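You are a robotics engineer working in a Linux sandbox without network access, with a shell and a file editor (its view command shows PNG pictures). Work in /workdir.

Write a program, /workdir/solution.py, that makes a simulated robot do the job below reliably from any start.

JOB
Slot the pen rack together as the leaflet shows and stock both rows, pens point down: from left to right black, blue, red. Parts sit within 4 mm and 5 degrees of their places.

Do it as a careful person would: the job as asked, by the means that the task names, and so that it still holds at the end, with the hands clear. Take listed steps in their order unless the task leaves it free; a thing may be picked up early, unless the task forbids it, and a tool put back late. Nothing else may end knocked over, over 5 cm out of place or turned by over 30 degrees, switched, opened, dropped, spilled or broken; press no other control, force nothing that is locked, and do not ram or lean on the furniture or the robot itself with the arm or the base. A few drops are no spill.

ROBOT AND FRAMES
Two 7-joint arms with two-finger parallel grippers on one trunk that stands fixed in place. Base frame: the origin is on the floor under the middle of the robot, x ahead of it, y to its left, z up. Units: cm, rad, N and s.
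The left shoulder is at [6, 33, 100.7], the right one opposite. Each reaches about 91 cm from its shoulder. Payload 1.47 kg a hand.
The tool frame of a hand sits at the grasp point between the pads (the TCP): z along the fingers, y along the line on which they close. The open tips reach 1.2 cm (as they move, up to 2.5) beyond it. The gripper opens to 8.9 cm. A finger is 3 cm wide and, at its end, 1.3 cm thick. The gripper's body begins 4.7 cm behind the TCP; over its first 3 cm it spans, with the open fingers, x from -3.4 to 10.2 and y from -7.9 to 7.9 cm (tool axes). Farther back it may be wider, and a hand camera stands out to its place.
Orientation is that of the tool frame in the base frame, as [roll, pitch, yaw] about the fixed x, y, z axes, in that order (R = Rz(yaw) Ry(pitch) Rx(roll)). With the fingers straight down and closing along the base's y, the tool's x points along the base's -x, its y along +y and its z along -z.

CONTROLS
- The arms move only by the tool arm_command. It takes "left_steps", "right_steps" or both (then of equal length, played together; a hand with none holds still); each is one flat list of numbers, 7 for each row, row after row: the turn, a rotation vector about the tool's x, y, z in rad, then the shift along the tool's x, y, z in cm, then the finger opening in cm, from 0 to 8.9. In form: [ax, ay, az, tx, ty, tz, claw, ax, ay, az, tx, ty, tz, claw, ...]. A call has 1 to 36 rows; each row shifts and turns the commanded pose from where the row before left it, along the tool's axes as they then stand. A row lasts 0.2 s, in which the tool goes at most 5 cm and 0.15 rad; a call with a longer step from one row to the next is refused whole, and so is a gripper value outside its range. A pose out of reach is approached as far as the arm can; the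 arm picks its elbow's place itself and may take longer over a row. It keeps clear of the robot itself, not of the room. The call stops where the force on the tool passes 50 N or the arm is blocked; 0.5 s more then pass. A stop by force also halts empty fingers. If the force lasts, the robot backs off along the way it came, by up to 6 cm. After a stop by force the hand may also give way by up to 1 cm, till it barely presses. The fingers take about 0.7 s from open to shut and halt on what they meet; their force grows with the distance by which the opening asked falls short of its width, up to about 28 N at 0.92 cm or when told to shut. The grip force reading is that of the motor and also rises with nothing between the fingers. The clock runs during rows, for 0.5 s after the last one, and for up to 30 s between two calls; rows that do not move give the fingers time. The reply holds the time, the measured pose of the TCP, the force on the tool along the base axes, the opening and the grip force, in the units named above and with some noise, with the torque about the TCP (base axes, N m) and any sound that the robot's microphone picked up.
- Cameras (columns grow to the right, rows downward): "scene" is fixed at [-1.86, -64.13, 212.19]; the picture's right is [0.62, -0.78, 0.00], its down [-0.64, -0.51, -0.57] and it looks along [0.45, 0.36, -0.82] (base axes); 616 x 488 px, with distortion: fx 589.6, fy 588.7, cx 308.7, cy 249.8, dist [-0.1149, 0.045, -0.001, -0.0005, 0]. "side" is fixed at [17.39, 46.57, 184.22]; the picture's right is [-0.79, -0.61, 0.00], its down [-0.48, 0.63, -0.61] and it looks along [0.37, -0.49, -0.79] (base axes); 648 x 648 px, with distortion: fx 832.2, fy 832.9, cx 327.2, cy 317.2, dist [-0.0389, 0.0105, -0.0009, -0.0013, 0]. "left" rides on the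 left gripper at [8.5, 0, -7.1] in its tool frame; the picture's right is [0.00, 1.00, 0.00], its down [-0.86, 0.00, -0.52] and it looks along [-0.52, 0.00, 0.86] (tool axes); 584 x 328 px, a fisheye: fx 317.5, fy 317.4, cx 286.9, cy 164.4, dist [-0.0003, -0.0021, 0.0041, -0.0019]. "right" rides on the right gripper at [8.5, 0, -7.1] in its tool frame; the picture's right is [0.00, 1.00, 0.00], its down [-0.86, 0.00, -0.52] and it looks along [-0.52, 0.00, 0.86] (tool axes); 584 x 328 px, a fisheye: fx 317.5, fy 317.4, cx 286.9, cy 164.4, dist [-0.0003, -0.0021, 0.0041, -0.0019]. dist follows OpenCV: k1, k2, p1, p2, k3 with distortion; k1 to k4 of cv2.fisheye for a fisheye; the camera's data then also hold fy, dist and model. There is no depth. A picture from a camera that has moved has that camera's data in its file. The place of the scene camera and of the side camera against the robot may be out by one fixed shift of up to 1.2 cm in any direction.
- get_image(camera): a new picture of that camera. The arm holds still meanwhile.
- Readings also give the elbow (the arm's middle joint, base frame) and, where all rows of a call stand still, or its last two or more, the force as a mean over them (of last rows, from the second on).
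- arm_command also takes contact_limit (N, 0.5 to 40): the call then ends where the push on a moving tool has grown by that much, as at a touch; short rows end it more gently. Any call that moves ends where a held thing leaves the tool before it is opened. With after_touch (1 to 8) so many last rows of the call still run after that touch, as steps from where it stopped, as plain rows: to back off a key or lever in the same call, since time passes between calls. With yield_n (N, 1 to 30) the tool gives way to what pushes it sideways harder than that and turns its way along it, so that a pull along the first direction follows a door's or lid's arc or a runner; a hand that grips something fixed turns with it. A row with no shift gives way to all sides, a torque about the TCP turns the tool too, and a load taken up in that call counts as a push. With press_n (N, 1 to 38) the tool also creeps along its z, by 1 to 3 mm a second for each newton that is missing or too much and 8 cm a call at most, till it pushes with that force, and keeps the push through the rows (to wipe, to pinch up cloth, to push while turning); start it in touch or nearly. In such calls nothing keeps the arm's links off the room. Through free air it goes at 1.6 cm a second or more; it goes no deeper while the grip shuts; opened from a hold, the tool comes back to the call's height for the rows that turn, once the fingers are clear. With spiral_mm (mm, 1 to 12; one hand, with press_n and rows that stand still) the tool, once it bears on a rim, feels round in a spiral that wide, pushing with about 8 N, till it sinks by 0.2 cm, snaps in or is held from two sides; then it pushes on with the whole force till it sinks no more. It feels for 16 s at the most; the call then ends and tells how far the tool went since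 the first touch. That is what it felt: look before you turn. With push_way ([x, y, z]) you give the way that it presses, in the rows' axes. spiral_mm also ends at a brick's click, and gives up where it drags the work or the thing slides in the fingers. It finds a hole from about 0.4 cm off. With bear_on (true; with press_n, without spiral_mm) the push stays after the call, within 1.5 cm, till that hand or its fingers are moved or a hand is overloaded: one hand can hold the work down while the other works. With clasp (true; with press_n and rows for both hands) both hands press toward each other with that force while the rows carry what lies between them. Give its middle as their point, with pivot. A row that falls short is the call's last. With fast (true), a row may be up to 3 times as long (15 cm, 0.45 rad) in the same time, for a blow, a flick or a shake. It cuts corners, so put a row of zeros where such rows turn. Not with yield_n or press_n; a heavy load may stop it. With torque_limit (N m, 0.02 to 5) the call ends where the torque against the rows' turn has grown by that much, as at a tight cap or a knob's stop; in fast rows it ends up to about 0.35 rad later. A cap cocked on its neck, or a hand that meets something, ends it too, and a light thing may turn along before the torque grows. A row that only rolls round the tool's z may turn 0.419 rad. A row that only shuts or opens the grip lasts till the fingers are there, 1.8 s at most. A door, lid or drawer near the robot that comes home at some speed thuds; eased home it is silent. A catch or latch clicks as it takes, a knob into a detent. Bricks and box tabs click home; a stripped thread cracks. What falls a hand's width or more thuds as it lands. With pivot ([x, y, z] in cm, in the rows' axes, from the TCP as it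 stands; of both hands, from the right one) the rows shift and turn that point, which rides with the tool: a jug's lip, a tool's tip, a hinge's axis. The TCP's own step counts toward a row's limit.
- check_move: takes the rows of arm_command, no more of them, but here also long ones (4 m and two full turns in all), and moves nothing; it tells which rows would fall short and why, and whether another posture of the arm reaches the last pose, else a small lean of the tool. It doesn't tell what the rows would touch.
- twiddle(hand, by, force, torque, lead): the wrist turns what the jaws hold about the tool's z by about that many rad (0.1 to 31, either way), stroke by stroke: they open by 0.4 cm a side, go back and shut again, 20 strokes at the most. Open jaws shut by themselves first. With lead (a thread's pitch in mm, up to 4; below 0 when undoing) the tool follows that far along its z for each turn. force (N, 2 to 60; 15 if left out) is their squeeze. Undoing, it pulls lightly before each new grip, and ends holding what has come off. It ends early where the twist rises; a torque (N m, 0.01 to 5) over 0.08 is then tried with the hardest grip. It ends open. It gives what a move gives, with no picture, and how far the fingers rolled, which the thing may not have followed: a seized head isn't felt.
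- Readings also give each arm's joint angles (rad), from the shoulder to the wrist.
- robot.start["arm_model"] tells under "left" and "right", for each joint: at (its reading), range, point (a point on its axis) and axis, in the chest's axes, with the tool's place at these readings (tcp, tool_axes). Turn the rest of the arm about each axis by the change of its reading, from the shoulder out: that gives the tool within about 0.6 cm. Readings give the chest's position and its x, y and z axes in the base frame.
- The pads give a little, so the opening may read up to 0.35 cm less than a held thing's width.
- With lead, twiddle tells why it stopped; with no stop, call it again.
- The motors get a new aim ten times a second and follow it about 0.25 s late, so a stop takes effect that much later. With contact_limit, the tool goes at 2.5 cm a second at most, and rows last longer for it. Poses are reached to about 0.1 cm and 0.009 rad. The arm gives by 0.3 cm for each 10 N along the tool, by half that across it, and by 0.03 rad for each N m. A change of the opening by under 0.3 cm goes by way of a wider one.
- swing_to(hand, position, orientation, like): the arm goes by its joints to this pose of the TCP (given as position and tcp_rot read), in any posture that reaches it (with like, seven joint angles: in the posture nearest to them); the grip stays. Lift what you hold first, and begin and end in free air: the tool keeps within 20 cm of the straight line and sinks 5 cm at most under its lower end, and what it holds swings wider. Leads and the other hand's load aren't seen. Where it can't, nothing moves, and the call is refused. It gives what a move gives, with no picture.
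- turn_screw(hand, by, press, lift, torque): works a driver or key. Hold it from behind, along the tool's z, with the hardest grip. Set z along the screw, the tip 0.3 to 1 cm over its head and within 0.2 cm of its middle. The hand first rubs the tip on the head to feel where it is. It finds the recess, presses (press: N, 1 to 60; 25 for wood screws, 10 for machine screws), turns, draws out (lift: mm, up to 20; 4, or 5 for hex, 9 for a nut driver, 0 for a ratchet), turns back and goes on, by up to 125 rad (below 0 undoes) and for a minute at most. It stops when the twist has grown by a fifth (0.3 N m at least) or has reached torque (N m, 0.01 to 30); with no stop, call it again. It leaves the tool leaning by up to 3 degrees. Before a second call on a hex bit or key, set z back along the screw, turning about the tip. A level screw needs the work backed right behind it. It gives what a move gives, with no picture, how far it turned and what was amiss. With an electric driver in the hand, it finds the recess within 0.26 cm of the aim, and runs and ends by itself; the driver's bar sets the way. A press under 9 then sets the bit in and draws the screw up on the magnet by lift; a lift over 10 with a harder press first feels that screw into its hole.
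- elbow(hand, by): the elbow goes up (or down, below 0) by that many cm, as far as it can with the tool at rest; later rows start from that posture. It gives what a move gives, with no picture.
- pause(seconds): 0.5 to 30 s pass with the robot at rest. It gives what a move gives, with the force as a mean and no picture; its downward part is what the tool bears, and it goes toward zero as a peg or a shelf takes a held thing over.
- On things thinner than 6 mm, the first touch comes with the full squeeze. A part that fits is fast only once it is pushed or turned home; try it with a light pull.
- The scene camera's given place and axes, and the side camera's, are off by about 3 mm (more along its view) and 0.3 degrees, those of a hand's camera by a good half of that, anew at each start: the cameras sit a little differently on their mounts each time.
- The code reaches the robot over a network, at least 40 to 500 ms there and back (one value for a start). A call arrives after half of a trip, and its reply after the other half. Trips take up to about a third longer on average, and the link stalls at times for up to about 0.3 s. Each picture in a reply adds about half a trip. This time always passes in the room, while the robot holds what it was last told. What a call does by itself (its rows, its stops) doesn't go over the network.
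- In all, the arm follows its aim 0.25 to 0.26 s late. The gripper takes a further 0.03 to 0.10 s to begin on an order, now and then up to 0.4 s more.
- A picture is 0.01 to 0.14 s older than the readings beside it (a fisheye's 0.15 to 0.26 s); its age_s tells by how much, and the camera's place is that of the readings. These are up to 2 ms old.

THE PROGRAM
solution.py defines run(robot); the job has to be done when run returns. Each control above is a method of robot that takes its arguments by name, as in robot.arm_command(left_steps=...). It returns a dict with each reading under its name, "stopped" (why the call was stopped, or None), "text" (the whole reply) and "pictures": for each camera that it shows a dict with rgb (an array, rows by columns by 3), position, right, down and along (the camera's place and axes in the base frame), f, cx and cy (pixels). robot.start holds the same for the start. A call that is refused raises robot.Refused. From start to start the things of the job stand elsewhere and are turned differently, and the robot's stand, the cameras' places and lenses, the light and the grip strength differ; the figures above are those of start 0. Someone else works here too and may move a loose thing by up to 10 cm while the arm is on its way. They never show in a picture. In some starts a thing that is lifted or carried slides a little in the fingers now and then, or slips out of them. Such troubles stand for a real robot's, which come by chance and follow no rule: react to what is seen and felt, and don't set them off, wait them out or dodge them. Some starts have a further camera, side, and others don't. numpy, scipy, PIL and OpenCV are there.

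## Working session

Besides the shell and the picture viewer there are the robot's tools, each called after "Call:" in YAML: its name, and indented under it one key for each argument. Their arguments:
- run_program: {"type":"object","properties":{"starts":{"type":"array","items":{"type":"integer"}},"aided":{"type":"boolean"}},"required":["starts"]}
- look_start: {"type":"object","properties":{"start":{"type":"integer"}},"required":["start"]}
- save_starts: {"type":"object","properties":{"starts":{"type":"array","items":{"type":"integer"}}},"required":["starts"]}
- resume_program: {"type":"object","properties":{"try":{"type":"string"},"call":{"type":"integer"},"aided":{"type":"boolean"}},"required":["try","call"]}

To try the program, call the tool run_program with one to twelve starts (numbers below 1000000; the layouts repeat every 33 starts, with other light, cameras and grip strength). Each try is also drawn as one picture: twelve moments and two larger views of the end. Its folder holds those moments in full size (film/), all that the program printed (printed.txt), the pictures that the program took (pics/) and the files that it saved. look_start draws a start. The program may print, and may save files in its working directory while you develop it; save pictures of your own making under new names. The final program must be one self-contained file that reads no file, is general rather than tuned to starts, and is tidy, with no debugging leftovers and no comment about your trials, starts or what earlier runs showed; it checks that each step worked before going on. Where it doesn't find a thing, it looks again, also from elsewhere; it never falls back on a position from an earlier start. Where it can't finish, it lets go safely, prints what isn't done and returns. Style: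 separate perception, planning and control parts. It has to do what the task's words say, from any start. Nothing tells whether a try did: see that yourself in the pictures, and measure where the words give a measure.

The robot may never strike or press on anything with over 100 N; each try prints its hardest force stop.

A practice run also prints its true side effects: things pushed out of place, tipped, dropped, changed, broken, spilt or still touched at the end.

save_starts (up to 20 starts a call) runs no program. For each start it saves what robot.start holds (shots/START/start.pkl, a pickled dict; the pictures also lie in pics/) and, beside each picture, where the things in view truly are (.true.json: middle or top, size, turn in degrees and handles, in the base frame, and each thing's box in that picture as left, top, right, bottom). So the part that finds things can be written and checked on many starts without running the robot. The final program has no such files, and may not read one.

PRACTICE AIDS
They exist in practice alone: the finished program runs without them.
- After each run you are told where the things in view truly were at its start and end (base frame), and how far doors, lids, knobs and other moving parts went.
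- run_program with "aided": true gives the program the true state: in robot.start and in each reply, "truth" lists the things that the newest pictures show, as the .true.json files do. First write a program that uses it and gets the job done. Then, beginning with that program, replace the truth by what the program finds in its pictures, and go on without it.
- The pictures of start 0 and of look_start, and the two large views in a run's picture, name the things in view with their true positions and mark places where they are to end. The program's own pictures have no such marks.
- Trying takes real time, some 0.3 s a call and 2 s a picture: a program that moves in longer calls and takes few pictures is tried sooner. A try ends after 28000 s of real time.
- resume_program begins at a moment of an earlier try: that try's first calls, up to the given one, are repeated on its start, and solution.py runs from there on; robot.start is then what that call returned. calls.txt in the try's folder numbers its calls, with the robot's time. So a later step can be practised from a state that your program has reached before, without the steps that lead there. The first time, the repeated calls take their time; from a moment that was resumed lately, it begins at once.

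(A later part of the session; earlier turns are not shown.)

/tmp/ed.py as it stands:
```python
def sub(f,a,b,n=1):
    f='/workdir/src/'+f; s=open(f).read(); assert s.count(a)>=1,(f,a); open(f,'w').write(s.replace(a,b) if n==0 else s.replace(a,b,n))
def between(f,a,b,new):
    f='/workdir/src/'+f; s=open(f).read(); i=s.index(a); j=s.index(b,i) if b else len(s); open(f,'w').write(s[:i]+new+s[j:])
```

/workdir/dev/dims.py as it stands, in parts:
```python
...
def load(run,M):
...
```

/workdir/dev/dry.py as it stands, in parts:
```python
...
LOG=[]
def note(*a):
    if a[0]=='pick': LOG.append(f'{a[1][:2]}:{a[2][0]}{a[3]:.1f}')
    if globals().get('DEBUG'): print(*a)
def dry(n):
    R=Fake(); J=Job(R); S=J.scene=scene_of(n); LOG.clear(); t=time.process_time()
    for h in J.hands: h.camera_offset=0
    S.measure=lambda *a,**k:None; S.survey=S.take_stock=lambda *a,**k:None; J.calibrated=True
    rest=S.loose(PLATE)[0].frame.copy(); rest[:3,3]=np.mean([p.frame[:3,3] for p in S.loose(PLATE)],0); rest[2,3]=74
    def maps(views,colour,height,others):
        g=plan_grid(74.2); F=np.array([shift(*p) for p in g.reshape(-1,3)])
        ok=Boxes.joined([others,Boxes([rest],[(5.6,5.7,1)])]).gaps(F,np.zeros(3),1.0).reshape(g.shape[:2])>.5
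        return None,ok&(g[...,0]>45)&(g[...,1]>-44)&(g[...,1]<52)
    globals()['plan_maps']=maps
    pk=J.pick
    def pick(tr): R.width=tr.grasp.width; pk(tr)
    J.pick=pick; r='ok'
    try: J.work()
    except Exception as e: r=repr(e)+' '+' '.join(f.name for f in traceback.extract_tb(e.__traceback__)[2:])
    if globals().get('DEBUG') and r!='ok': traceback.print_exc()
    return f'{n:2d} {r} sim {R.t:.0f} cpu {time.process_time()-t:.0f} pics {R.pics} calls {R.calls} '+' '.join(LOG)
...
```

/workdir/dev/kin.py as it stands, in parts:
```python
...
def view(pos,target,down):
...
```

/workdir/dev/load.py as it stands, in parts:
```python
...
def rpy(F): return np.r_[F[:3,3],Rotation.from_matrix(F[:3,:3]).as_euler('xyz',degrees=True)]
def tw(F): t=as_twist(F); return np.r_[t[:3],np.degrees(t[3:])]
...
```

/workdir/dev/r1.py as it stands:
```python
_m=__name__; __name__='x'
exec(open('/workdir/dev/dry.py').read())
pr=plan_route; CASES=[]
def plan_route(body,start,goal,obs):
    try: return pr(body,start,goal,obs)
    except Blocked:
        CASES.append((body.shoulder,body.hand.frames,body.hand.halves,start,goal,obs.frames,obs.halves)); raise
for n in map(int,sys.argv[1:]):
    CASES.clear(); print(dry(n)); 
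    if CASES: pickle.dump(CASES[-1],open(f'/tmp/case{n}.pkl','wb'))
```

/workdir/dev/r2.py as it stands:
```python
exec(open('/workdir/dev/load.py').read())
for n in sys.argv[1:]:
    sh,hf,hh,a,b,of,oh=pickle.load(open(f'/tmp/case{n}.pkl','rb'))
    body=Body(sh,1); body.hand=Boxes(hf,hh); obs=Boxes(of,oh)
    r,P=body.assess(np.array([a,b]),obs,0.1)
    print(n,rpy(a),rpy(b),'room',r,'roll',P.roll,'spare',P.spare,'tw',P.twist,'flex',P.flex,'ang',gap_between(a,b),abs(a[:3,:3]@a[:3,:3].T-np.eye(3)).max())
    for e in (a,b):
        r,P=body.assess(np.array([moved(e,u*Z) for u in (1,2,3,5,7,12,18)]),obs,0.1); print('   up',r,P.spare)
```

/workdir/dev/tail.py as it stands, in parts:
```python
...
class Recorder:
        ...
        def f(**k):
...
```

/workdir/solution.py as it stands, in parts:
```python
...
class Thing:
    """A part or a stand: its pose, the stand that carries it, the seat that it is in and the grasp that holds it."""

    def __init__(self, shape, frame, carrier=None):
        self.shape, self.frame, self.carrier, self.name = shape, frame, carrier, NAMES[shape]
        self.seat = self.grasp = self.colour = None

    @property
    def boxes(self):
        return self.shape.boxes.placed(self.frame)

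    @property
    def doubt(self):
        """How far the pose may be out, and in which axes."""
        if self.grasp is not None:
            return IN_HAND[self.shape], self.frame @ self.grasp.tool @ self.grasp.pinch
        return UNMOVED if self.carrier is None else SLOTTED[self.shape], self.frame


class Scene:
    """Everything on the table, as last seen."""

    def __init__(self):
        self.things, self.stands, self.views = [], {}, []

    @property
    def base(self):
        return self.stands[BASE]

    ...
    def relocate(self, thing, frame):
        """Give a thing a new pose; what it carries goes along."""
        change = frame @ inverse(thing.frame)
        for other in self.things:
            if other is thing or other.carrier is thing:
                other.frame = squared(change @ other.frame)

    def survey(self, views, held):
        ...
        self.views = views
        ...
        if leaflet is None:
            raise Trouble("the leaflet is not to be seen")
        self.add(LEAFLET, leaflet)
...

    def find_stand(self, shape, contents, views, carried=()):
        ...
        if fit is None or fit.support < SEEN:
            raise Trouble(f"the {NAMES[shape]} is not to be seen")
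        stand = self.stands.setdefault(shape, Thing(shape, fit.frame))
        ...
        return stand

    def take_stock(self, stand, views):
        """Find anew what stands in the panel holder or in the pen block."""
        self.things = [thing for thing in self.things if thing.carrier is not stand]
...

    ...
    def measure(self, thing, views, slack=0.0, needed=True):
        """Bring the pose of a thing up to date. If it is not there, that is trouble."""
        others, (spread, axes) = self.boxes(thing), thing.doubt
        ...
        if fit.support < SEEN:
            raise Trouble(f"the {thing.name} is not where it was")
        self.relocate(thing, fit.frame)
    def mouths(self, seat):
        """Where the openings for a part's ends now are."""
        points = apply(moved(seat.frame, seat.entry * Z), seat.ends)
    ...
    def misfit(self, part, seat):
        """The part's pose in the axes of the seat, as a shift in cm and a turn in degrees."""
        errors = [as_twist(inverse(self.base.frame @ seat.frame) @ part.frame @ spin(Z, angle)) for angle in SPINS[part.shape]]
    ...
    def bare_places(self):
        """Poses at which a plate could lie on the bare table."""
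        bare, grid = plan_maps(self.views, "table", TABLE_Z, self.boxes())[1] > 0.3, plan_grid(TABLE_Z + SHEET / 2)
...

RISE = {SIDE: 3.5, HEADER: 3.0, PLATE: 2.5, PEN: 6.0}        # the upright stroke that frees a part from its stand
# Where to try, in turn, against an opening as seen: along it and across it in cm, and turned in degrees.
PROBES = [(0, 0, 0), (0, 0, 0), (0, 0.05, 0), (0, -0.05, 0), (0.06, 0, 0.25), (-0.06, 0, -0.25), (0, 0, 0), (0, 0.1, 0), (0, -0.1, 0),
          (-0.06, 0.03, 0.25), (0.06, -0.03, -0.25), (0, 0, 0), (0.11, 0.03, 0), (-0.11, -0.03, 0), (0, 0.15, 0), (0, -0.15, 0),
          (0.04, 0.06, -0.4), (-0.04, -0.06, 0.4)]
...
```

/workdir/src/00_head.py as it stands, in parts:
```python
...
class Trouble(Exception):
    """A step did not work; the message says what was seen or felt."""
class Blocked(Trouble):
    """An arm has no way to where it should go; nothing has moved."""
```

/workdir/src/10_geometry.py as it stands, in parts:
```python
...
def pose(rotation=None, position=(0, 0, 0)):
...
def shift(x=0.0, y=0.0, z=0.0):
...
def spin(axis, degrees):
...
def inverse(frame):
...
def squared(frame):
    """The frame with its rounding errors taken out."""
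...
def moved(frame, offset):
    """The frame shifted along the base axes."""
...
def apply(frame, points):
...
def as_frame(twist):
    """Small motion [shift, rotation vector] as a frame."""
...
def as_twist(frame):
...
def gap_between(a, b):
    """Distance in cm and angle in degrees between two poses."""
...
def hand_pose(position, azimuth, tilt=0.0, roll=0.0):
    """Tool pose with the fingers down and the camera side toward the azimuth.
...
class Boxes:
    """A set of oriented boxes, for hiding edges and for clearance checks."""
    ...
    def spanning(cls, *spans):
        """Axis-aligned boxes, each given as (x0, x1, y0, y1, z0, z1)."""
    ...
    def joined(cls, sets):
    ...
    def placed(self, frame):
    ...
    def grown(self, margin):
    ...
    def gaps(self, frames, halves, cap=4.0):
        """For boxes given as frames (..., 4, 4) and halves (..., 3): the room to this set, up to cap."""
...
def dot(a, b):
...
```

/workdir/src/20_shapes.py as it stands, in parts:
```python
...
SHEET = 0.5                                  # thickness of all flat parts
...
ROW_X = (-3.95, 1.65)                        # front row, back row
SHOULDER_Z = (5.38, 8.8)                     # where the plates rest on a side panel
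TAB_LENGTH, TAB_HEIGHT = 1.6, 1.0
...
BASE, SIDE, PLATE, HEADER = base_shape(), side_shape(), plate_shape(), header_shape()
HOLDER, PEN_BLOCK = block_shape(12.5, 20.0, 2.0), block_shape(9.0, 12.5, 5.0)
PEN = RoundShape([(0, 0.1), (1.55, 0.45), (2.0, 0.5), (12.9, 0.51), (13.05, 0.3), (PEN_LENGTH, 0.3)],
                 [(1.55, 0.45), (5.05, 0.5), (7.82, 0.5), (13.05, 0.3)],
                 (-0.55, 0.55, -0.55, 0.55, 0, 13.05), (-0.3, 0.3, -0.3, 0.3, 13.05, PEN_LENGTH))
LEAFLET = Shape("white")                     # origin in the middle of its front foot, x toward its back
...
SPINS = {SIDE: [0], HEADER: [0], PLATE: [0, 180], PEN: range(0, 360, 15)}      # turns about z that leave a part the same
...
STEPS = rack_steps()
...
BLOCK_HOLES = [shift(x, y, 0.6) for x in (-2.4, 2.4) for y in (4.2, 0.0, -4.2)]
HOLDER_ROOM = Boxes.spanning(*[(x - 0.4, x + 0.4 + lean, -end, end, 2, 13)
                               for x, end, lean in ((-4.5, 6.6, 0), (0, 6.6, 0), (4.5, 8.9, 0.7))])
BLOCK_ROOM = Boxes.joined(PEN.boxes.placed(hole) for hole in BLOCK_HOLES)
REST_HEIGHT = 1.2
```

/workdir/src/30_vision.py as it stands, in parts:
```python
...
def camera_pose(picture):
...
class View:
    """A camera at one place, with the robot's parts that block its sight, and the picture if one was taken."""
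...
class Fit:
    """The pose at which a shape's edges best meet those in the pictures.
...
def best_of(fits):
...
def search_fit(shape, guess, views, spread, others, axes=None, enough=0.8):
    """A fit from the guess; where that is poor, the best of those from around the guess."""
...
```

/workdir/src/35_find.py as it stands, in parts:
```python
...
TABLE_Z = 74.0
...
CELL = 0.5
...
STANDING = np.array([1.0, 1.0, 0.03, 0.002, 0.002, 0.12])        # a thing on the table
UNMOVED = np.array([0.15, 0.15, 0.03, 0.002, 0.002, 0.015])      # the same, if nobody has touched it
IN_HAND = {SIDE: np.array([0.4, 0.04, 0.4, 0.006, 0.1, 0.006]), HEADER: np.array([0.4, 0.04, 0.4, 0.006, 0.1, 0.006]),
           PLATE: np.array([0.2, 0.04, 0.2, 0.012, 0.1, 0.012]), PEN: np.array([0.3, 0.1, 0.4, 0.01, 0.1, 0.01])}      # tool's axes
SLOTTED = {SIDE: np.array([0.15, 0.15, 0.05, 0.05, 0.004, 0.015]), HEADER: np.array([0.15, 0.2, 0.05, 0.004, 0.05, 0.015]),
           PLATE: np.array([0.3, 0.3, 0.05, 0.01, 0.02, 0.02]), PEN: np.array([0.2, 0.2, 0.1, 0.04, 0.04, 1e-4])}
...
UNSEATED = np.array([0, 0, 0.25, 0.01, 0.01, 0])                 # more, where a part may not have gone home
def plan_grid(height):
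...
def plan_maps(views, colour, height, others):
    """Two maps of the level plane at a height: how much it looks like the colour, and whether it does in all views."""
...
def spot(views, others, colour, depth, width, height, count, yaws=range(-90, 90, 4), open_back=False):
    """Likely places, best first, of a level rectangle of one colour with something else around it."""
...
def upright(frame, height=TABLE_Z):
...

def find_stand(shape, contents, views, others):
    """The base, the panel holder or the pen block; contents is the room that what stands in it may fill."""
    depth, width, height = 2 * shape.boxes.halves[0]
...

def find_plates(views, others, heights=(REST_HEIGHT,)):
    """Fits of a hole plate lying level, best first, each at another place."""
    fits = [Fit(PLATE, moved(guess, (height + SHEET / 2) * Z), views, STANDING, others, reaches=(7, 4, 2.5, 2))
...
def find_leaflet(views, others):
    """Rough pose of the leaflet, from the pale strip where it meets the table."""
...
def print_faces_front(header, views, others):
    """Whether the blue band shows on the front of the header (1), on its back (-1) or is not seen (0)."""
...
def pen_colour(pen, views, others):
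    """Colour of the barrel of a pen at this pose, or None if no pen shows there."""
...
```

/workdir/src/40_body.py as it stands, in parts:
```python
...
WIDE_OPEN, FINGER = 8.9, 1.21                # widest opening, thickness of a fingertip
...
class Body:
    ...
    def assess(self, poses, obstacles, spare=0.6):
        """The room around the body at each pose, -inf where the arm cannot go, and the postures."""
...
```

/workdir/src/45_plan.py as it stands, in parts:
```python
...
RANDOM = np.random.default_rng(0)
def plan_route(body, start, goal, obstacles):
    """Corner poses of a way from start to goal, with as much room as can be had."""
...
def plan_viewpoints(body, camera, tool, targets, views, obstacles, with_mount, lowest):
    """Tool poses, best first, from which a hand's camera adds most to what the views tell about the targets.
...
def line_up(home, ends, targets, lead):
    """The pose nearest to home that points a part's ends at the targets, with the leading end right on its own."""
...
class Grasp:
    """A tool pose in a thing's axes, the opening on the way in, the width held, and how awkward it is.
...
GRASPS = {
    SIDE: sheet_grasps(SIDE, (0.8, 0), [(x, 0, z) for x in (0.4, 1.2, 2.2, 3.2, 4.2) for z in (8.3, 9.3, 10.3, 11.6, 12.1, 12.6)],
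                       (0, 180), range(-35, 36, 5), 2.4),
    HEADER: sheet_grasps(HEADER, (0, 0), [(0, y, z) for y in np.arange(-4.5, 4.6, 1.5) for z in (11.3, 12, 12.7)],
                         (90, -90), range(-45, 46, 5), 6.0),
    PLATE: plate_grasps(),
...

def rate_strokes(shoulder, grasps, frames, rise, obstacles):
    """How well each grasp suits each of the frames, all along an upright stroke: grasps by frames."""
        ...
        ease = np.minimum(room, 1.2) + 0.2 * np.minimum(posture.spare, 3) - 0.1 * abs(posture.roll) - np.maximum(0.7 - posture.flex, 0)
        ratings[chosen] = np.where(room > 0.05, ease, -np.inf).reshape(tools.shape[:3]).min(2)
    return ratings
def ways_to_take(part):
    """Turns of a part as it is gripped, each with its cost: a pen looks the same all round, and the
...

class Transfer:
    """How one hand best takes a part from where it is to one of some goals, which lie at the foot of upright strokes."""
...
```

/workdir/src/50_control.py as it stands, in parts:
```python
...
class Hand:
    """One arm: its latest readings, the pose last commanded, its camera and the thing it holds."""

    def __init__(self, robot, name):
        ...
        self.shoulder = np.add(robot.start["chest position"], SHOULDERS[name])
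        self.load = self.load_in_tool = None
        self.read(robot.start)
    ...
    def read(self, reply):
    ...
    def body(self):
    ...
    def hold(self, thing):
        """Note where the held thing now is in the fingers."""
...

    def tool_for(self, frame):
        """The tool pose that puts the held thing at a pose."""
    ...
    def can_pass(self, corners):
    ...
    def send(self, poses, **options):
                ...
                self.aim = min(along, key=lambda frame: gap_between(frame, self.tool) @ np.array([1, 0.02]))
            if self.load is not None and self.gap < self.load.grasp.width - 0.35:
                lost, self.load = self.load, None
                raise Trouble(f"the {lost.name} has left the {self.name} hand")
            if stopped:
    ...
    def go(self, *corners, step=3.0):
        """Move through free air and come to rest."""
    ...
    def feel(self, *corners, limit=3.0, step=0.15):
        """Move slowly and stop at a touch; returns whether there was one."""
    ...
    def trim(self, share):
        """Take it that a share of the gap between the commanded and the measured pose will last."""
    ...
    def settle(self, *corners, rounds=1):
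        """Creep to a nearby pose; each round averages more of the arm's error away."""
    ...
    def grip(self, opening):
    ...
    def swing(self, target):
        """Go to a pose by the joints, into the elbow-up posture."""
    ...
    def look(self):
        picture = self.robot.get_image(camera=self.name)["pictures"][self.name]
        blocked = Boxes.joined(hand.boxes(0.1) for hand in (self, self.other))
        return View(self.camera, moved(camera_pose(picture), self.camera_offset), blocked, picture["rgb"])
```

```bash
cd /workdir && cat > src/38_scene.py <<'EOF'
# ======================================================================
# Perception: what stands where
# ======================================================================

NAMES = {BASE: "base", HOLDER: "panel holder", PEN_BLOCK: "pen block", LEAFLET: "leaflet",
         SIDE: "side panel", PLATE: "hole plate", HEADER: "header", PEN: "pen"}
SEEN = 0.45                                  # share of a thing's edges that must show for it to count as there


def furniture(x=64.0, y=-6.0):
    """The table under a work place, and the room to either side in front of it, where shop furniture may stand."""
    return Boxes.spanning((x - 20, x + 70, y - 90, y + 110, TABLE_Z - 10, TABLE_Z - 0.5),
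                          (-10, x - 13, y + 52, y + 120, 0, 101), (-10, x - 20, y - 120, y - 75, 0, 101))


class Thing:
    """A part or a stand: its pose, the stand that carries it, the seat that it is in and the grasp that holds it."""

    def __init__(self, shape, frame, carrier=None):
        self.shape, self.frame, self.carrier, self.name = shape, frame, carrier, NAMES[shape]
        self.seat = self.grasp = self.colour = None

    @property
    def boxes(self):
        return self.shape.boxes.placed(self.frame)

    @property
    def doubt(self):
        """How far the pose may be out, and in which axes."""
        if self.grasp is not None:
            return IN_HAND[self.shape], self.frame @ self.grasp.tool @ self.grasp.pinch
        return UNMOVED if self.carrier is None else SLOTTED[self.shape], self.frame


class Scene:
    """Everything on the table, as last seen."""

    def __init__(self):
        self.things, self.stands, self.views, self.furniture = [], {}, [], furniture()

    @property
    def base(self):
        return self.stands[BASE]

    def add(self, shape, frame, carrier=None):
        self.things.append(Thing(shape, frame, carrier))
        return self.things[-1]

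    def boxes(self, *without):
        return Boxes.joined(thing.boxes for thing in self.things if thing not in without)

    def obstacles(self, *without):
        return Boxes.joined([self.furniture, self.boxes(*without)])

    def loose(self, shape, colour=None):
        return [thing for thing in self.things if thing.shape is shape and thing.seat is None and thing.colour == colour]

    def carried_by(self, stand):
        return [thing for thing in self.things if thing.carrier is stand]

    def part_in(self, seat):
        return next((thing for thing in self.things if thing.seat is seat), None)

    def open_seats(self):
        """The empty seats of the first step that is not done."""
        empty = ([seat for seat in step if self.part_in(seat) is None] for step in STEPS)
        return next((seats for seats in empty if seats), [])

    def relocate(self, thing, frame):
        """Give a thing a new pose; what it carries goes along."""
        change = frame @ inverse(thing.frame)
        for other in [thing] + self.carried_by(thing):
            other.frame = squared(change @ other.frame)

    def survey(self, views):
        """Find the stands, the leaflet and the plates that lie about anew, in pictures from above."""
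        self.views = views
        found = [thing for thing in self.things if thing.grasp is not None]
        for shape, room in ((BASE, Boxes()), (HOLDER, HOLDER_ROOM), (PEN_BLOCK, BLOCK_ROOM)):
            stand = self.find_stand(shape, room, views, Boxes.joined(thing.boxes for thing in found))
            found += [stand] + self.carried_by(stand)
        leaflet = find_leaflet(views, Boxes.joined(thing.boxes for thing in found))
        if leaflet is None:
            raise Trouble("the leaflet is not to be seen")
        self.things = found + [Thing(LEAFLET, leaflet)]
        missing = 2 - sum(thing.shape is PLATE for thing in found)
        for fit in find_plates(views, self.boxes(), (REST_HEIGHT, 0.0))[:missing] if missing else ():
            note('plate', rpy(fit.frame), fit.hits, fit.counts, round(fit.support, 2))
            if fit.support > 0.6:
                self.add(PLATE, fit.frame)

    def find_stand(self, shape, room, views, others):
        stand = self.stands.get(shape)
        if stand is not None:
            room = Boxes.joined(thing.boxes.placed(inverse(stand.frame)) for thing in self.carried_by(stand))
        fit = find_stand(shape, room, views, others, [] if stand is None else [upright(stand.frame)])
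        if fit is not None and not self.stands:           # the first find also shows how the cameras sit
            fit = Fit(shape, fit.frame, views, STANDING, reaches=(4, 2.5, 2), free=list({view.camera: 0 for view in views}))
        note('stand', NAMES[shape], fit and (rpy(fit.frame), fit.hits, fit.counts, round(fit.support, 2)))
        if fit is None or fit.support < SEEN:
            raise Trouble(f"the {NAMES[shape]} is not to be seen")
        if not self.stands:
            self.furniture = furniture(*fit.frame[:2, 3])
        if stand is None:
            stand = self.stands[shape] = self.add(shape, fit.frame)
        self.relocate(stand, fit.frame)
        return stand

    def take_stock(self, stand, views):
        """Find anew what stands in the panel holder or in the pen block."""
        self.things = [thing for thing in self.things if thing.carrier is not stand]
        (self.find_panels if stand.shape is HOLDER else self.find_pens)(stand, views)

    def find_panels(self, holder, views):
        for shape, fit in find_panels(holder.frame, views, self.boxes()):
            note('slot', NAMES[shape], rpy(fit.frame), fit.hits, fit.counts, round(fit.support, 2))
            if fit.support > SEEN:
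                reversed_print = shape is HEADER and print_faces_front(fit.frame, views, self.boxes()) < 0
                self.add(shape, fit.frame @ spin(Z, 180 * reversed_print), holder)

    def find_pens(self, block, views):
        pens = [self.add(PEN, block.frame @ hole, block) for hole in BLOCK_HOLES]
        for pen in pens:
            fit = search_fit(PEN, pen.frame, views, SLOTTED[PEN], self.boxes(pen), enough=0.5)
            pen.frame, pen.colour = fit.frame, pen_colour(fit.frame, views, self.boxes(pen))
            note('pen', pen.colour, rpy(fit.frame), fit.hits, fit.counts, round(fit.support, 2))
            if pen.colour is None and fit.support < SEEN:
                self.things.remove(pen)

    def measure(self, thing, views, slack=0.0, needed=True):
        """Bring the pose of a thing up to date. If it is not there, that is trouble."""
        others, (spread, axes) = self.boxes(thing), thing.doubt
        if spread is UNMOVED:
            guess = upright(thing.frame, TABLE_Z if thing.shape in self.stands else thing.frame[2, 3])
            fit = Fit(thing.shape, guess, views, UNMOVED, others)
            if fit.support < 0.7:
                wider = search_fit(thing.shape, guess, views, STANDING, others)
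                fit = wider if wider.evidence > fit.evidence + 12 else fit
        else:
            fit = search_fit(thing.shape, thing.frame, views, spread + slack, others, axes, enough=0.55 if thing.shape is PEN else 0.75)
        note('measure', thing.name, rpy(fit.frame), 'd', tw(inverse(axes) @ fit.frame @ inverse(thing.frame) @ axes), fit.hits, fit.counts, round(fit.support, 2))
        if fit.counts.sum() < (20 if thing.shape is PEN else 50) and not needed:
            return
        if fit.support < SEEN:
            raise Trouble(f"the {thing.name} is not where it was")
        self.relocate(thing, fit.frame)

    def mouths(self, seat):
        """Where the openings for a part's ends now are."""
        points = apply(moved(seat.frame, seat.entry * Z), seat.ends)
        return np.array([apply(self.part_in(guide).frame @ inverse(guide.frame) if guide else self.base.frame, point)
                         for guide, point in zip(seat.guides, points)])

    def misfit(self, part, seat):
        """The part's pose in the axes of the seat, as a shift in cm and a turn in degrees."""
        errors = [as_twist(inverse(self.base.frame @ seat.frame) @ part.frame @ spin(Z, angle)) for angle in SPINS[part.shape]]
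        error = min(errors, key=lambda error: abs(error[5]))
        return error[:3], np.degrees(error[3:]) * [1, 1, part.shape is not PEN]

    def bare_places(self):
        """Poses at which a plate could lie on the bare table."""
        bare, grid = plan_maps(self.views, "table", TABLE_Z, self.boxes())[1] > 0.3, plan_grid(TABLE_Z + SHEET / 2)
        points = np.array(list(itertools.product(np.arange(-4, 4.1, 1.0), np.arange(-11, 11.1, 1.0), [0])))
        places = np.array([shift(*at) @ spin(Z, yaw) for at in grid[::5, ::5].reshape(-1, 3) for yaw in range(-80, 81, 20)])
        cells = np.round((points @ places[:, :3, :3].transpose(0, 2, 1) + places[:, None, :3, 3] - grid[0, 0])[..., :2] / CELL).astype(int)
        inside = ((cells >= 0) & (cells < bare.shape)).all((1, 2))
        places = places[inside][bare[cells[inside, :, 0], cells[inside, :, 1]].all(1)]
        return places[self.boxes().gaps(places, PLATE.boxes.halves[0]) > 2.0]


EOF
python3 - <<'EOF'
exec(open('/tmp/ed.py').read())
between('35_find.py','def find_stand','def find_plates','''def find_stand(shape, contents, views, others, last_seen):
    """The base, the panel holder or the pen block; contents is the room that what stands in it may fill."""
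    depth, width, height = 2 * shape.boxes.halves[0]
    guesses = spot(views, others, shape.colour, depth, width, TABLE_Z + height, 2)
    if shape is BASE:
        guesses = [guess @ spin(Z, yaw) for guess in guesses for yaw in (0, 90, 180, 270)]
    return best_of(Fit(shape, guess, views, STANDING, Boxes.joined([others, contents.placed(guess)]), reaches=(8, 4, 2.5, 2))
                   for guess in guesses + last_seen)


''')
between('45_plan.py','class Transfer:',None,'''def with_spins(shape, frames):
    return np.array([frame @ spin(Z, angle) for frame in frames for angle in SPINS[shape]])


class Transfer:
    """How one hand best takes a part from where it is to one of some goals, which lie at the foot of upright strokes."""

    def __init__(self, hand, part, goals, drop, obstacles):
        grasps, (turns, costs), goals = GRASPS[part.shape], zip(*ways_to_take(part)), with_spins(part.shape, goals)
        taking = rate_strokes(hand.shoulder, grasps, part.frame @ turns, RISE[part.shape], obstacles) - costs
        ratings = taking.max(1) / 2 - [grasp.cost for grasp in grasps]
        chosen = np.argsort(-ratings)[:max(1, min(np.isfinite(ratings).sum(), 5000 // len(goals)))]
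        placing = rate_strokes(hand.shoulder, [grasps[index] for index in chosen], goals, drop, obstacles)
        ratings = ratings[chosen] + placing.max(1) / 2
        best = chosen[ratings.argmax()]
        self.hand, self.part, self.grasp, self.rating, self.way = hand, part, grasps[best], ratings.max(), int(taking[best].argmax())

    @property
    def tool(self):
        """The tool pose for the grasp, by where the part is now known to be."""
        return self.part.frame @ ways_to_take(self.part)[self.way][0] @ self.grasp.tool


def best_goal(hand, goals, costs, drop, obstacles):
    """Of some poses for the part that a hand holds, the one that it reaches best."""
    part, goals = hand.load, with_spins(hand.load.shape, goals)
    held = Grasp(inverse(hand.load_in_tool), part.grasp.opening, part.grasp.width, 0.0)
    ratings = rate_strokes(hand.shoulder, [held], goals, drop, obstacles, least=-0.3)[0] - np.repeat(costs, len(SPINS[part.shape]))
    if ratings.max() == -np.inf:
        raise Blocked(f"the {hand.name} hand cannot take the {part.name} to its place")
    return goals[ratings.argmax()]


''')
sub('45_plan.py','def rate_strokes(shoulder, grasps, frames, rise, obstacles):','def rate_strokes(shoulder, grasps, frames, rise, obstacles, least=0.05):')
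sub('45_plan.py','np.where(room > 0.05, ease','np.where(room > least, ease')
sub('45_plan.py','''def rate_strokes(''','''RISE = {SIDE: 3.5, HEADER: 3.0, PLATE: 2.5, PEN: 6.0}        # the upright stroke that frees a part from its stand


def rate_strokes(''')
sub('45_plan.py','''}


RISE''','''}
RISE''')
sub('50_control.py','''            if self.load is not None and self.gap < self.load.grasp.width - 0.35:
                lost, self.load = self.load, None
''','''            if self.load is not None and (self.gap < self.load.grasp.width - 0.35 or "left the tool" in (stopped or "")):
                lost, self.load, self.load.grasp = self.load, None, None
''')
sub('50_control.py','lost, self.load, self.load.grasp = self.load, None, None','lost = self.let_go()')
sub('50_control.py','''    def tool_for(self, frame):''','''    def let_go(self):
        """Note that the held thing is no longer in the fingers."""
        thing, self.load = self.load, None
        thing.grasp = None
        return thing

    def tool_for(self, frame):''')
sub('50_control.py','''        blocked = Boxes.joined(hand.boxes(0.1) for hand in (self, self.other))
        return View(self.camera, moved(camera_pose(picture), self.camera_offset), blocked, picture["rgb"])''','''        blocked = [hand.boxes(0.1) for hand in (self, self.other)]
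        if self.load is not None and self.load.shape is PEN:             # seen end on, it tells nothing sure
            blocked.append(self.load.boxes.grown(0.2))
        return View(self.camera, moved(camera_pose(picture), self.camera_offset), Boxes.joined(blocked), picture["rgb"])''')
sub('50_control.py','self.load = self.load_in_tool = None','self.load = self.load_in_tool = self.errand = None')
sub('50_control.py','its camera and the thing it holds."""','its camera, and the thing it holds and the seat that is for."""')
EOF
cat > src/60_job.py <<'EOF'
# ======================================================================
# The job
# ======================================================================

# Where to try in turn against an opening as seen, in cm along the base's x and y.
PROBES = [(0, 0), (0, 0), (0, 0.05), (0, -0.05), (0.06, 0), (0, 0.1), (0, -0.1), (-0.06, 0), (0, 0.15), (0, -0.15),
          (0.12, 0.04), (-0.12, -0.04), (0, 0.2), (0, -0.2)]
POISED, CAUGHT, ENGAGED = -0.27, 0.35, 0.6   # depths of an end that is just over its opening, just in it and safely in it
MOST_TROUBLES = 12


class Job:
    def __init__(self, robot):
        self.hands = Hand(robot, "left"), Hand(robot, "right")
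        self.hands[0].other, self.hands[1].other = self.hands[::-1]
        self.scene, self.calibrated, self.seen_from = Scene(), False, []

    # -------------------------------------------------- getting about

    def obstacles(self, hand):
        return Boxes.joined([self.scene.obstacles(hand.load), hand.other.boxes().grown(2.0)])

    def travel(self, hand, goal):
        route = plan_route(hand.body(), hand.aim, goal, self.obstacles(hand))
        if not hand.can_pass(route):
            raise Blocked(f"the {hand.name} arm cannot follow its route")
        hand.go(*route, step=4.5 if hand.load is None else 2.5)
        note(hand.name[0], 'travel', len(route), rpy(hand.tool), 'q', hand.joints)

    def park(self, hand):
        """Take a hand up and back, and its elbow to the top."""
        home = hand_pose((42, hand.side * 33, 110), 0)
        if gap_between(hand.aim, home)[0] > 1.0:
            self.travel(hand, home)
        if abs(hand.joints[2]) > 0.3 and hand.load is None:
            hand.swing(home)
            note('swung', hand.joints)

    def wake(self):
        """Bring both hands from wherever they start to above the table."""
        for hand in self.hands:
            hand.opening = WIDE_OPEN
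            above = moved(hand.aim, max(0, 111 - hand.aim[2, 3]) * Z)
            hand.go(above, pose(above[:3, :3], (50, hand.side * 30, 111)), step=4.5)
            hand.swing(hand_pose((63, hand.side * 19, 108), 0, 25))

    def withdraw(self, hand):
        """After trouble, take a hand gently straight up until it is clear of everything."""
        if hand.load is None and hand.opening == 0:
            hand.grip(hand.gap + 0.3)
        steps = np.array([moved(hand.aim, up * Z) for up in np.arange(0, 9, 0.5)])
        room = hand.body().assess(steps, self.obstacles(hand), 0.1)[0]
        target = steps[np.minimum(room, 1.0).argmax()]
        if gap_between(hand.aim, target)[0] > 0.1:
            hand.feel(target, limit=8.0, step=0.3)

    # -------------------------------------------------- looking

    def nearest_hand(self, thing):
        return min(self.hands, key=lambda hand: np.linalg.norm(thing.frame[:3, 3] - hand.shoulder))

    def overview(self):
        """Pictures of the whole work place, each time from a little elsewhere."""
        views = []
        for hand in self.hands:
            for x, y, azimuth, tilt in ((63, 19, 0, 25), (68, 31, -25, 48)):
                offset = RANDOM.uniform((-3, -1, 0), (1, 3, 3)) * bool(self.scene.views) + 3 * Z * (hand.load is not None)
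                with contextlib.suppress(Blocked):
                    self.travel(hand, hand_pose(((x, y, 108) + offset) * [1, hand.side, 1], hand.side * azimuth, tilt))
                views.append(hand.look())
        return views

    def survey(self):
        views = self.overview()
        self.scene.survey(views)
        if any(hand.load is not None for hand in self.hands):
            return
        stores = [self.scene.stands[HOLDER], self.scene.stands[PEN_BLOCK]]
        for stand in stores:
            self.scene.take_stock(stand, views)
        if not self.calibrated:
            self.calibrate()
        for stand in stores:
            parts, hand = self.scene.carried_by(stand), self.nearest_hand(stand)
            if parts:
                self.park(hand.other)
                closer = views + self.inspect(hand, parts, 2, views)
                self.scene.measure(stand, closer)
                self.scene.take_stock(stand, closer)

    def inspect(self, hand, things, count=1, known=(), with_mount=False, lowest=91.0):
        """Pictures from the places where the hand's camera adds most to what the known views tell about the things."""
        targets, views = {thing: Boxes.joined([self.scene.boxes(thing), hand.other.boxes()]) for thing in things}, []
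        for _ in range(count):
            options = plan_viewpoints(hand.body(), hand.camera, hand.aim, targets, [*known, *views], self.obstacles(hand), with_mount, lowest)
            for option in options[:12]:
                with contextlib.suppress(Blocked):
                    self.travel(hand, option)
                    break
                note('blocked', rpy(option))
            views.append(hand.look())
        return views

    def calibrate(self):
        """Find how each hand's camera sits on its mount, from pictures of the base from all round."""
        base, views = self.scene.base, []
        for hand in self.hands:
            self.park(hand.other)
            views += self.inspect(hand, [base], 3, with_mount=True)
        self.scene.measure(base, views)
        fit = Fit(BASE, base.frame, views, STANDING, self.scene.boxes(base), free=[hand.camera for hand in self.hands])
        note('calib', rpy(fit.frame), fit.hits, fit.counts, [tw(hand.camera.error) for hand in self.hands])
        self.scene.relocate(base, fit.frame)
        self.calibrated = True

    # -------------------------------------------------- taking and putting down

    def best_transfer(self, parts, goals, drop, extra=Boxes(), without=()):
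        return max((Transfer(hand, part, goals, drop, Boxes.joined([extra, self.scene.obstacles(part, *without)]))
                    for part in parts for hand in self.hands), key=lambda transfer: transfer.rating)

    def pick(self, transfer, errand):
        hand, part, grasp, rise = transfer.hand, transfer.part, transfer.grasp, RISE[transfer.part.shape]
        note('pick', part.name, hand.name, round(transfer.rating, 2), rpy(grasp.tool), grasp.width)
        if transfer.rating == -np.inf:
            raise Trouble(f"no hand can take the {part.name} to its place")
        self.park(hand.other)
        if abs(hand.joints[2]) > 0.6:
            self.park(hand)
        views = self.inspect(hand, [part])
        self.measure_loose(part, views)
        hand.opening = grasp.opening
        self.travel(hand, moved(transfer.tool, (rise + 1.5 * (part.shape is SIDE)) * Z))
        self.measure_loose(part, views + [hand.look()])
        goal = transfer.tool
        up = Z if part.shape is PLATE else (goal @ inverse(grasp.tool))[:3, 2]
        if part.shape is PLATE:
            hand.settle(moved(goal, 0.8 * Z), rounds=3)
        else:
            hand.settle(moved(goal, (hand.aim[2, 3] - goal[2, 3]) * up))
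        hand.feel(goal, step=0.1 if part.shape is PLATE else 0.45)
        note('at', tw(inverse(goal) @ hand.tool))
        if hand.tool[2, 3] - goal[2, 3] > (0.25 if part.shape is PLATE else 0.5):
            raise Trouble(f"the fingers met something on the way to the {part.name}")
        hand.grip(0.0)
        note('gripped', hand.gap, hand.force, tw(inverse(goal) @ hand.tool))
        if abs(hand.gap - grasp.width) > 0.3:
            hand.grip(grasp.opening)
            raise Trouble(f"the fingers did not close on the {part.name}")
        offset = as_twist(inverse(hand.tool @ grasp.pinch) @ goal @ grasp.pinch) * [1, 0, 1, 0, 1, 0]      # the pads centre the rest
        part.frame = hand.tool @ grasp.pinch @ as_frame(offset) @ inverse(grasp.tool @ grasp.pinch)
        part.carrier, part.grasp, hand.errand = None, grasp, errand
        hand.hold(part)
        hand.go(moved(hand.aim, rise * up), step=0.8)
        if part.shape is not PEN:
            self.measure_load(hand, [hand.look()])

    def measure_loose(self, part, views):
        """Make sure of a part that is to be taken, and of the stand that it is in."""
        if part.carrier is not None:
            self.scene.measure(part.carrier, views, needed=False)
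        self.scene.measure(part, views)
        if part.shape is PEN and pen_colour(part.frame, views, self.scene.boxes(part)) not in (part.colour, None):
            raise Trouble(f"the pen is not {part.colour} after all")

    def measure_load(self, hand, views):
        self.scene.measure(hand.load, views)
        hand.hold(hand.load)

    def release(self, hand):
        """Open the fingers and take them up and away."""
        opening, part = hand.load.grasp.opening, hand.let_go()
        hand.grip(opening)
        hand.go(moved(hand.aim, 0.8 * Z), step=0.2)
        hand.go(moved(hand.aim, (2.0 if part.shape is PLATE else 4.0) * Z), step=1.0)

    def standing_sides(self):
        return Boxes.joined(SIDE.boxes.placed(self.scene.base.frame @ seat.frame) for seat in STEPS[0])

    def handy_places(self, hand, plate):
        """Places on the bare table where the hand can still reach a plate once the side panels stand, and their costs."""
        easy = [min(GRASPS[PLATE], key=lambda grasp: grasp.cost + (grasp.tool[0, 0] < 0))]
        places, later = self.scene.bare_places(), Boxes.joined([self.standing_sides(), self.scene.obstacles(plate)])
        ratings = rate_strokes(hand.shoulder, easy, with_spins(PLATE, places), RISE[PLATE], later).reshape(-1, 2).max(1)
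        costs = np.linalg.norm(places[:, :3, 3] - self.scene.base.frame[:3, 3], axis=1) / 25 - ratings
        best = np.argsort(costs)[:min(200, (ratings > 0.8).sum())]
        return places[best], costs[best]

    def plate_to_stage(self):
        """A transfer to a handier place for a plate that the side panels would put out of reach, or None."""
        sides, base = self.scene.loose(SIDE), self.scene.base.frame
        for plate in sorted(self.scene.loose(PLATE), key=lambda plate: plate.frame[0, 3]):
            rating = min(self.best_transfer([plate], [base @ seat.frame], seat.clear + 1.2, self.standing_sides(), sides).rating
                         for seat in STEPS[1])
            note('later', rpy(plate.frame), round(rating, 2))
            if rating < 0.45:
                options = [(hand, self.handy_places(hand, plate)[0]) for hand in self.hands]
                transfers = [Transfer(hand, plate, places, RISE[PLATE], self.scene.obstacles(plate)) for hand, places in options if len(places)]
                best = max(transfers, key=lambda transfer: transfer.rating, default=None)
                if best is not None and best.rating > rating:
                    return best
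        return None

    def lay_down(self, hand):
        """Put the held plate on the bare table."""
        plate = hand.load
        goal = best_goal(hand, *self.handy_places(hand, plate), RISE[PLATE], self.scene.obstacles(plate))
        self.travel(hand, hand.tool_for(moved(goal, RISE[PLATE] * Z)))
        self.measure_load(hand, [hand.look()])
        hand.feel(hand.tool_for(moved(goal, 0.7 * Z)), step=0.45)
        hand.feel(hand.tool_for(moved(goal, -0.3 * Z)), step=0.12)
        note('laid', rpy(plate.frame))
        if plate.frame[2, 3] - goal[2, 3] > 0.4:
            raise Trouble("the plate met something on its way to the table")
        plate.frame = upright(plate.frame, TABLE_Z + SHEET / 2)
        self.release(hand)
        self.scene.measure(plate, [hand.look()])

    def fetch(self, seats):
        """Pick up the part for the seat that is hardest to fill; before the side panels, the plates that must make way."""
        staging = self.plate_to_stage() if seats == STEPS[0] else None
        if staging is not None:
            return self.pick(staging, None)
        transfers = {}
        for seat in seats:
            parts = self.scene.loose(seat.shape, seat.colour)
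            if not parts:
                raise Trouble(f"no part for the {seat.name} is to be seen")
            transfers[seat] = self.best_transfer(parts, [self.scene.base.frame @ seat.frame], seat.clear + 1.2)
        seat = min(seats, key=lambda seat: transfers[seat].rating)
        return self.pick(transfers[seat], seat)

    # -------------------------------------------------- putting parts in

    def measure_rack(self, hand, seat, anew):
        """Look with both hands at the held part and at the way into its seat; if asked, the free hand finds a new place first."""
        rack, views = [self.scene.part_in(guide) for guide in seat.guides if guide] or [self.scene.base], [hand.look()]
        if anew:
            self.seen_from += self.inspect(hand.other, [hand.load] + rack, 1, views + self.seen_from, lowest=82.0)
        views.append(self.seen_from[-1] if anew else hand.other.look())
        for thing in dict.fromkeys([self.scene.base] + rack):
            self.scene.measure(thing, views, needed=False)
        self.measure_load(hand, views)

    def peck(self, hand, seat, turned, depths, probe):
        """Try to get the first end of the held part that is still out into its opening."""
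        home, lead, ends = self.scene.base.frame @ seat.frame, int((depths < CAUGHT).argmax()), apply(inverse(turned), seat.ends)
        targets, order = self.scene.mouths(seat), np.arange(len(ends))
        inward = (-0.4, 0.04)[lead] * (seat.shape is SIDE)       # a corner first finds the groove well short of its end
        targets[lead:] += home[:3, :3] @ (PROBES[probe] + (0,) + inward * X)
        start = np.where(order < lead, np.minimum(depths, ENGAGED), max(seat.entry - seat.clear, min(depths[lead], 0)) + POISED)
        start = start + (order > lead) * (POISED - ENGAGED)
        finish = np.where(order > lead, POISED, ENGAGED)
        above, inside = (hand.tool_for(line_up(home @ turned, ends, targets - np.outer(each, Z), lead)) for each in (start, finish))
        if probe:
            hand.trim(0.25)
        hand.settle(*[moved(hand.aim, 0.15 * Z)] * (probe > 0), above, rounds=1 if probe or lead else 3)
        hand.feel(inside, limit=2.0, step=0.25 if seat.shape is PEN else 0.07)
        note('peck', lead, probe, (apply(hand.load.frame, ends) - self.scene.mouths(seat)).dot(home[:3, :3]).ravel(), hand.force)

    def push_home(self, hand, seat, turned, limit):
        home = self.scene.base.frame @ seat.frame @ turned
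        if hand.load.frame[2, 3] - home[2, 3] > 0.6:
            hand.feel(hand.tool_for(moved(home, 0.4 * Z)), limit=limit, step=0.3 if seat.shape is PEN else 0.15)
        hand.feel(hand.tool_for(moved(home, -0.4 * Z)), limit=limit, step=0.1)
        note('home', limit, tw(inverse(home) @ hand.load.frame), hand.force)

    def insert(self, hand, seat, turned):
        """Lower the held part into its seat, one end after the other, looking before each move."""
        part, self.seen_from = hand.load, []
        ends, probes, limits = apply(inverse(turned), seat.ends), [0] * len(seat.ends), [3.0, 5.0, 8.0, 12.0]
        for attempt in range(30):
            self.measure_rack(hand, seat, anew=attempt % 7 == 0)
            depths = (self.scene.mouths(seat) - apply(part.frame, ends))[:, 2]
            lead = int((depths < CAUGHT).argmax())
            note('depths', depths)
            if depths.min() > seat.entry - 0.3 and len(limits) < 4:
                return
            if depths.min() >= CAUGHT and limits:
                self.push_home(hand, seat, turned, limits.pop(0))
            elif depths.min() < CAUGHT and probes[lead] < len(PROBES):
                self.peck(hand, seat, turned, depths, probes[lead])
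                probes[lead] += 1
            else:
                break
        raise Trouble(f"the {seat.name} does not go in")

    def fill(self, hand, seat):
        part, home, hover = hand.load, self.scene.base.frame @ seat.frame, seat.clear + 1.2
        goal = best_goal(hand, [home], [0.0], hover, self.scene.obstacles(part))
        self.park(hand.other)
        self.travel(hand, hand.tool_for(moved(goal, hover * Z)))
        self.insert(hand, seat, inverse(home) @ goal)
        part.carrier, part.seat = self.scene.base, seat
        self.release(hand)
        views = [each.look() for each in self.hands]
        self.scene.measure(self.scene.base, views, needed=False)
        self.scene.measure(part, views, UNSEATED, needed=False)
        note('SEATED', seat.name, *self.scene.misfit(part, seat))

    # -------------------------------------------------- the whole job

    def build(self):
        while self.scene.open_seats():
            hand = next((hand for hand in self.hands if hand.load is not None), None)
            if hand is None:
                self.fetch(self.scene.open_seats())
            elif hand.errand is None:
                self.lay_down(hand)
            else:
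                self.fill(hand, hand.errand)

    def work(self):
        self.wake()
        for _ in range(MOST_TROUBLES):
            try:
                for hand in self.hands:
                    self.withdraw(hand)
                self.survey()
                self.build()
                break
            except Trouble as trouble:
                note('TROUBLE', trouble)
                print(f"Trouble: {trouble}. Looking again.")
        for hand in self.hands:
            self.park(hand)


def run(robot):
    Job(robot).work()
EOF
python3 - <<'EOF'
s=open('/workdir/dev/dry.py').read()
s=s.replace("def pick(tr): R.width=tr.grasp.width; pk(tr)","def pick(tr,e): R.width=tr.grasp.width; pk(tr,e)")
s=s.replace("J.calibrated=True","J.calibrated=True; S.furniture=furniture(*S.base.frame[:2,3]); globals()['pen_colour']=lambda *a:None; globals()['MOST_TROUBLES']=1")
s=s.replace("    if globals().get('DEBUG'): print(*a)\ndef dry","    if a[0]=='TROUBLE': LOG.append('TROUBLE '+' '.join(f.name for f in traceback.extract_tb(a[1].__traceback__)[2:]))\n    if a[0]=='laid': LOG.append(str(a[1][[0,1,5]].round()))\n    if globals().get('DEBUG'): print(*a)\ndef dry")
open('/workdir/dev/dry.py','w').write(s)
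EOF
export OMP_NUM_THREADS=1; time python3 dev/dry.py 4 6 0 11
```

```text
 4 ok sim 267 cpu 23 pics 58 calls 106 ho:l0.9 [50. -4.  0.] ho:l0.3 [ 54. -24.   0.] si:l1.2 si:l0.5 ho:r1.1 ho:l1.2 TROUBLE fetch pick pick travel plan_route
 6 ok sim 268 cpu 25 pics 58 calls 106 ho:l0.7 [ 54. -11.  20.] ho:l0.2 [ 49. -28.  -0.] si:l1.3 si:l0.3 ho:l1.0 ho:l1.1 TROUBLE fetch pick pick travel plan_route
 0 ok sim 611 cpu 41 pics 138 calls 239 ho:r1.2 [ 50.   4. 180.] si:l0.6 si:l0.2 ho:l1.1 ho:r0.6 he:r0.9 pe:r1.4 pe:r1.2 pe:r1.2 pe:r1.5 pe:r1.3 pe:r1.4
11 ok sim 634 cpu 36 pics 138 calls 243 ho:r0.2 [ 49.   4. 180.] si:l0.3 si:l0.2 ho:l1.1 ho:r1.1 he:l0.7 pe:r1.4 pe:r1.3 pe:r1.3 pe:r1.4 pe:r1.2 pe:r1.3
Trouble: there is no free way for the arm. Looking again.
Trouble: there is no free way for the arm. Looking again.
real	1m6.675s
user	1m51.436s
sys	0m15.751s
```

```bash
cd /workdir && sed -i 's/ok&(g\[...,0\]>45)&(g\[...,1\]>-44)&(g\[...,1\]<52)/ok\&(g[...,0]>S.base.frame[0,3]-13.5)\&(g[...,1]>S.base.frame[1,3]-43)\&(g[...,1]<58)/' dev/dry.py && export OMP_NUM_THREADS=1; (python3 dev/r1.py 4 > /tmp/a.txt 2>&1 &) ; python3 dev/r1.py 6 2>&1 | tail; sleep 3; cat /tmp/a.txt; python3 dev/r2.py 4 6
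```

```text
Trouble: there is no free way for the arm. Looking again.
 6 ok sim 271 cpu 20 pics 58 calls 106 ho:l0.6 [ 57. -23.  -0.] ho:l0.2 [64. 51. 80.] si:l1.3 si:l0.3 ho:l1.0 ho:l1.1 TROUBLE fetch pick pick travel plan_route plan_routeTraceback (most recent call last):
  File "/workdir/dev/r2.py", line 3, in <module>
    sh,hf,hh,a,b,of,oh=pickle.load(open(f'/tmp/case{n}.pkl','rb'))
                                   ~~~~^^^^^^^^^^^^^^^^^^^^^^^^^^
FileNotFoundError: [Errno 2] No such file or directory: '/tmp/case4.pkl'
```

```bash
cd /workdir && sleep 10; cat /tmp/a.txt; python3 dev/r2.py 6
```

```text
 4 ok sim 659 cpu 37 pics 143 calls 256 ho:l0.9 [ 82.  36. -40.] ho:l0.2 [ 80.  44. -40.] si:l1.2 si:l0.5 ho:l1.1 ho:l1.2 he:l1.2 pe:l1.4 pe:r1.1 pe:r1.3 pe:r1.6 pe:r1.3 pe:r1.4
6 [ 56.14 -18.61  92.22 160.19 -24.67   7.56] [ 57.04 -23.5   79.12 180.   -27.5    0.  ] room [ 2.83 -0.36] roll [1.09 1.24] spare [11.1   2.98] tw [0.28 0.53] flex [0.46 0.82] ang [14.01 18.04] 2.220446049250313e-16
   up [2.48 2.27 2.25 2.21 2.17 2.1  2.7 ] [10.94 10.76 10.56 10.1   9.57  7.96  5.52]
   up [-1.24 -2.13 -3.02 -4.79 -5.66 -6.88 -8.08] [3.   3.01 3.   2.94 2.81 2.22 1.01]
```

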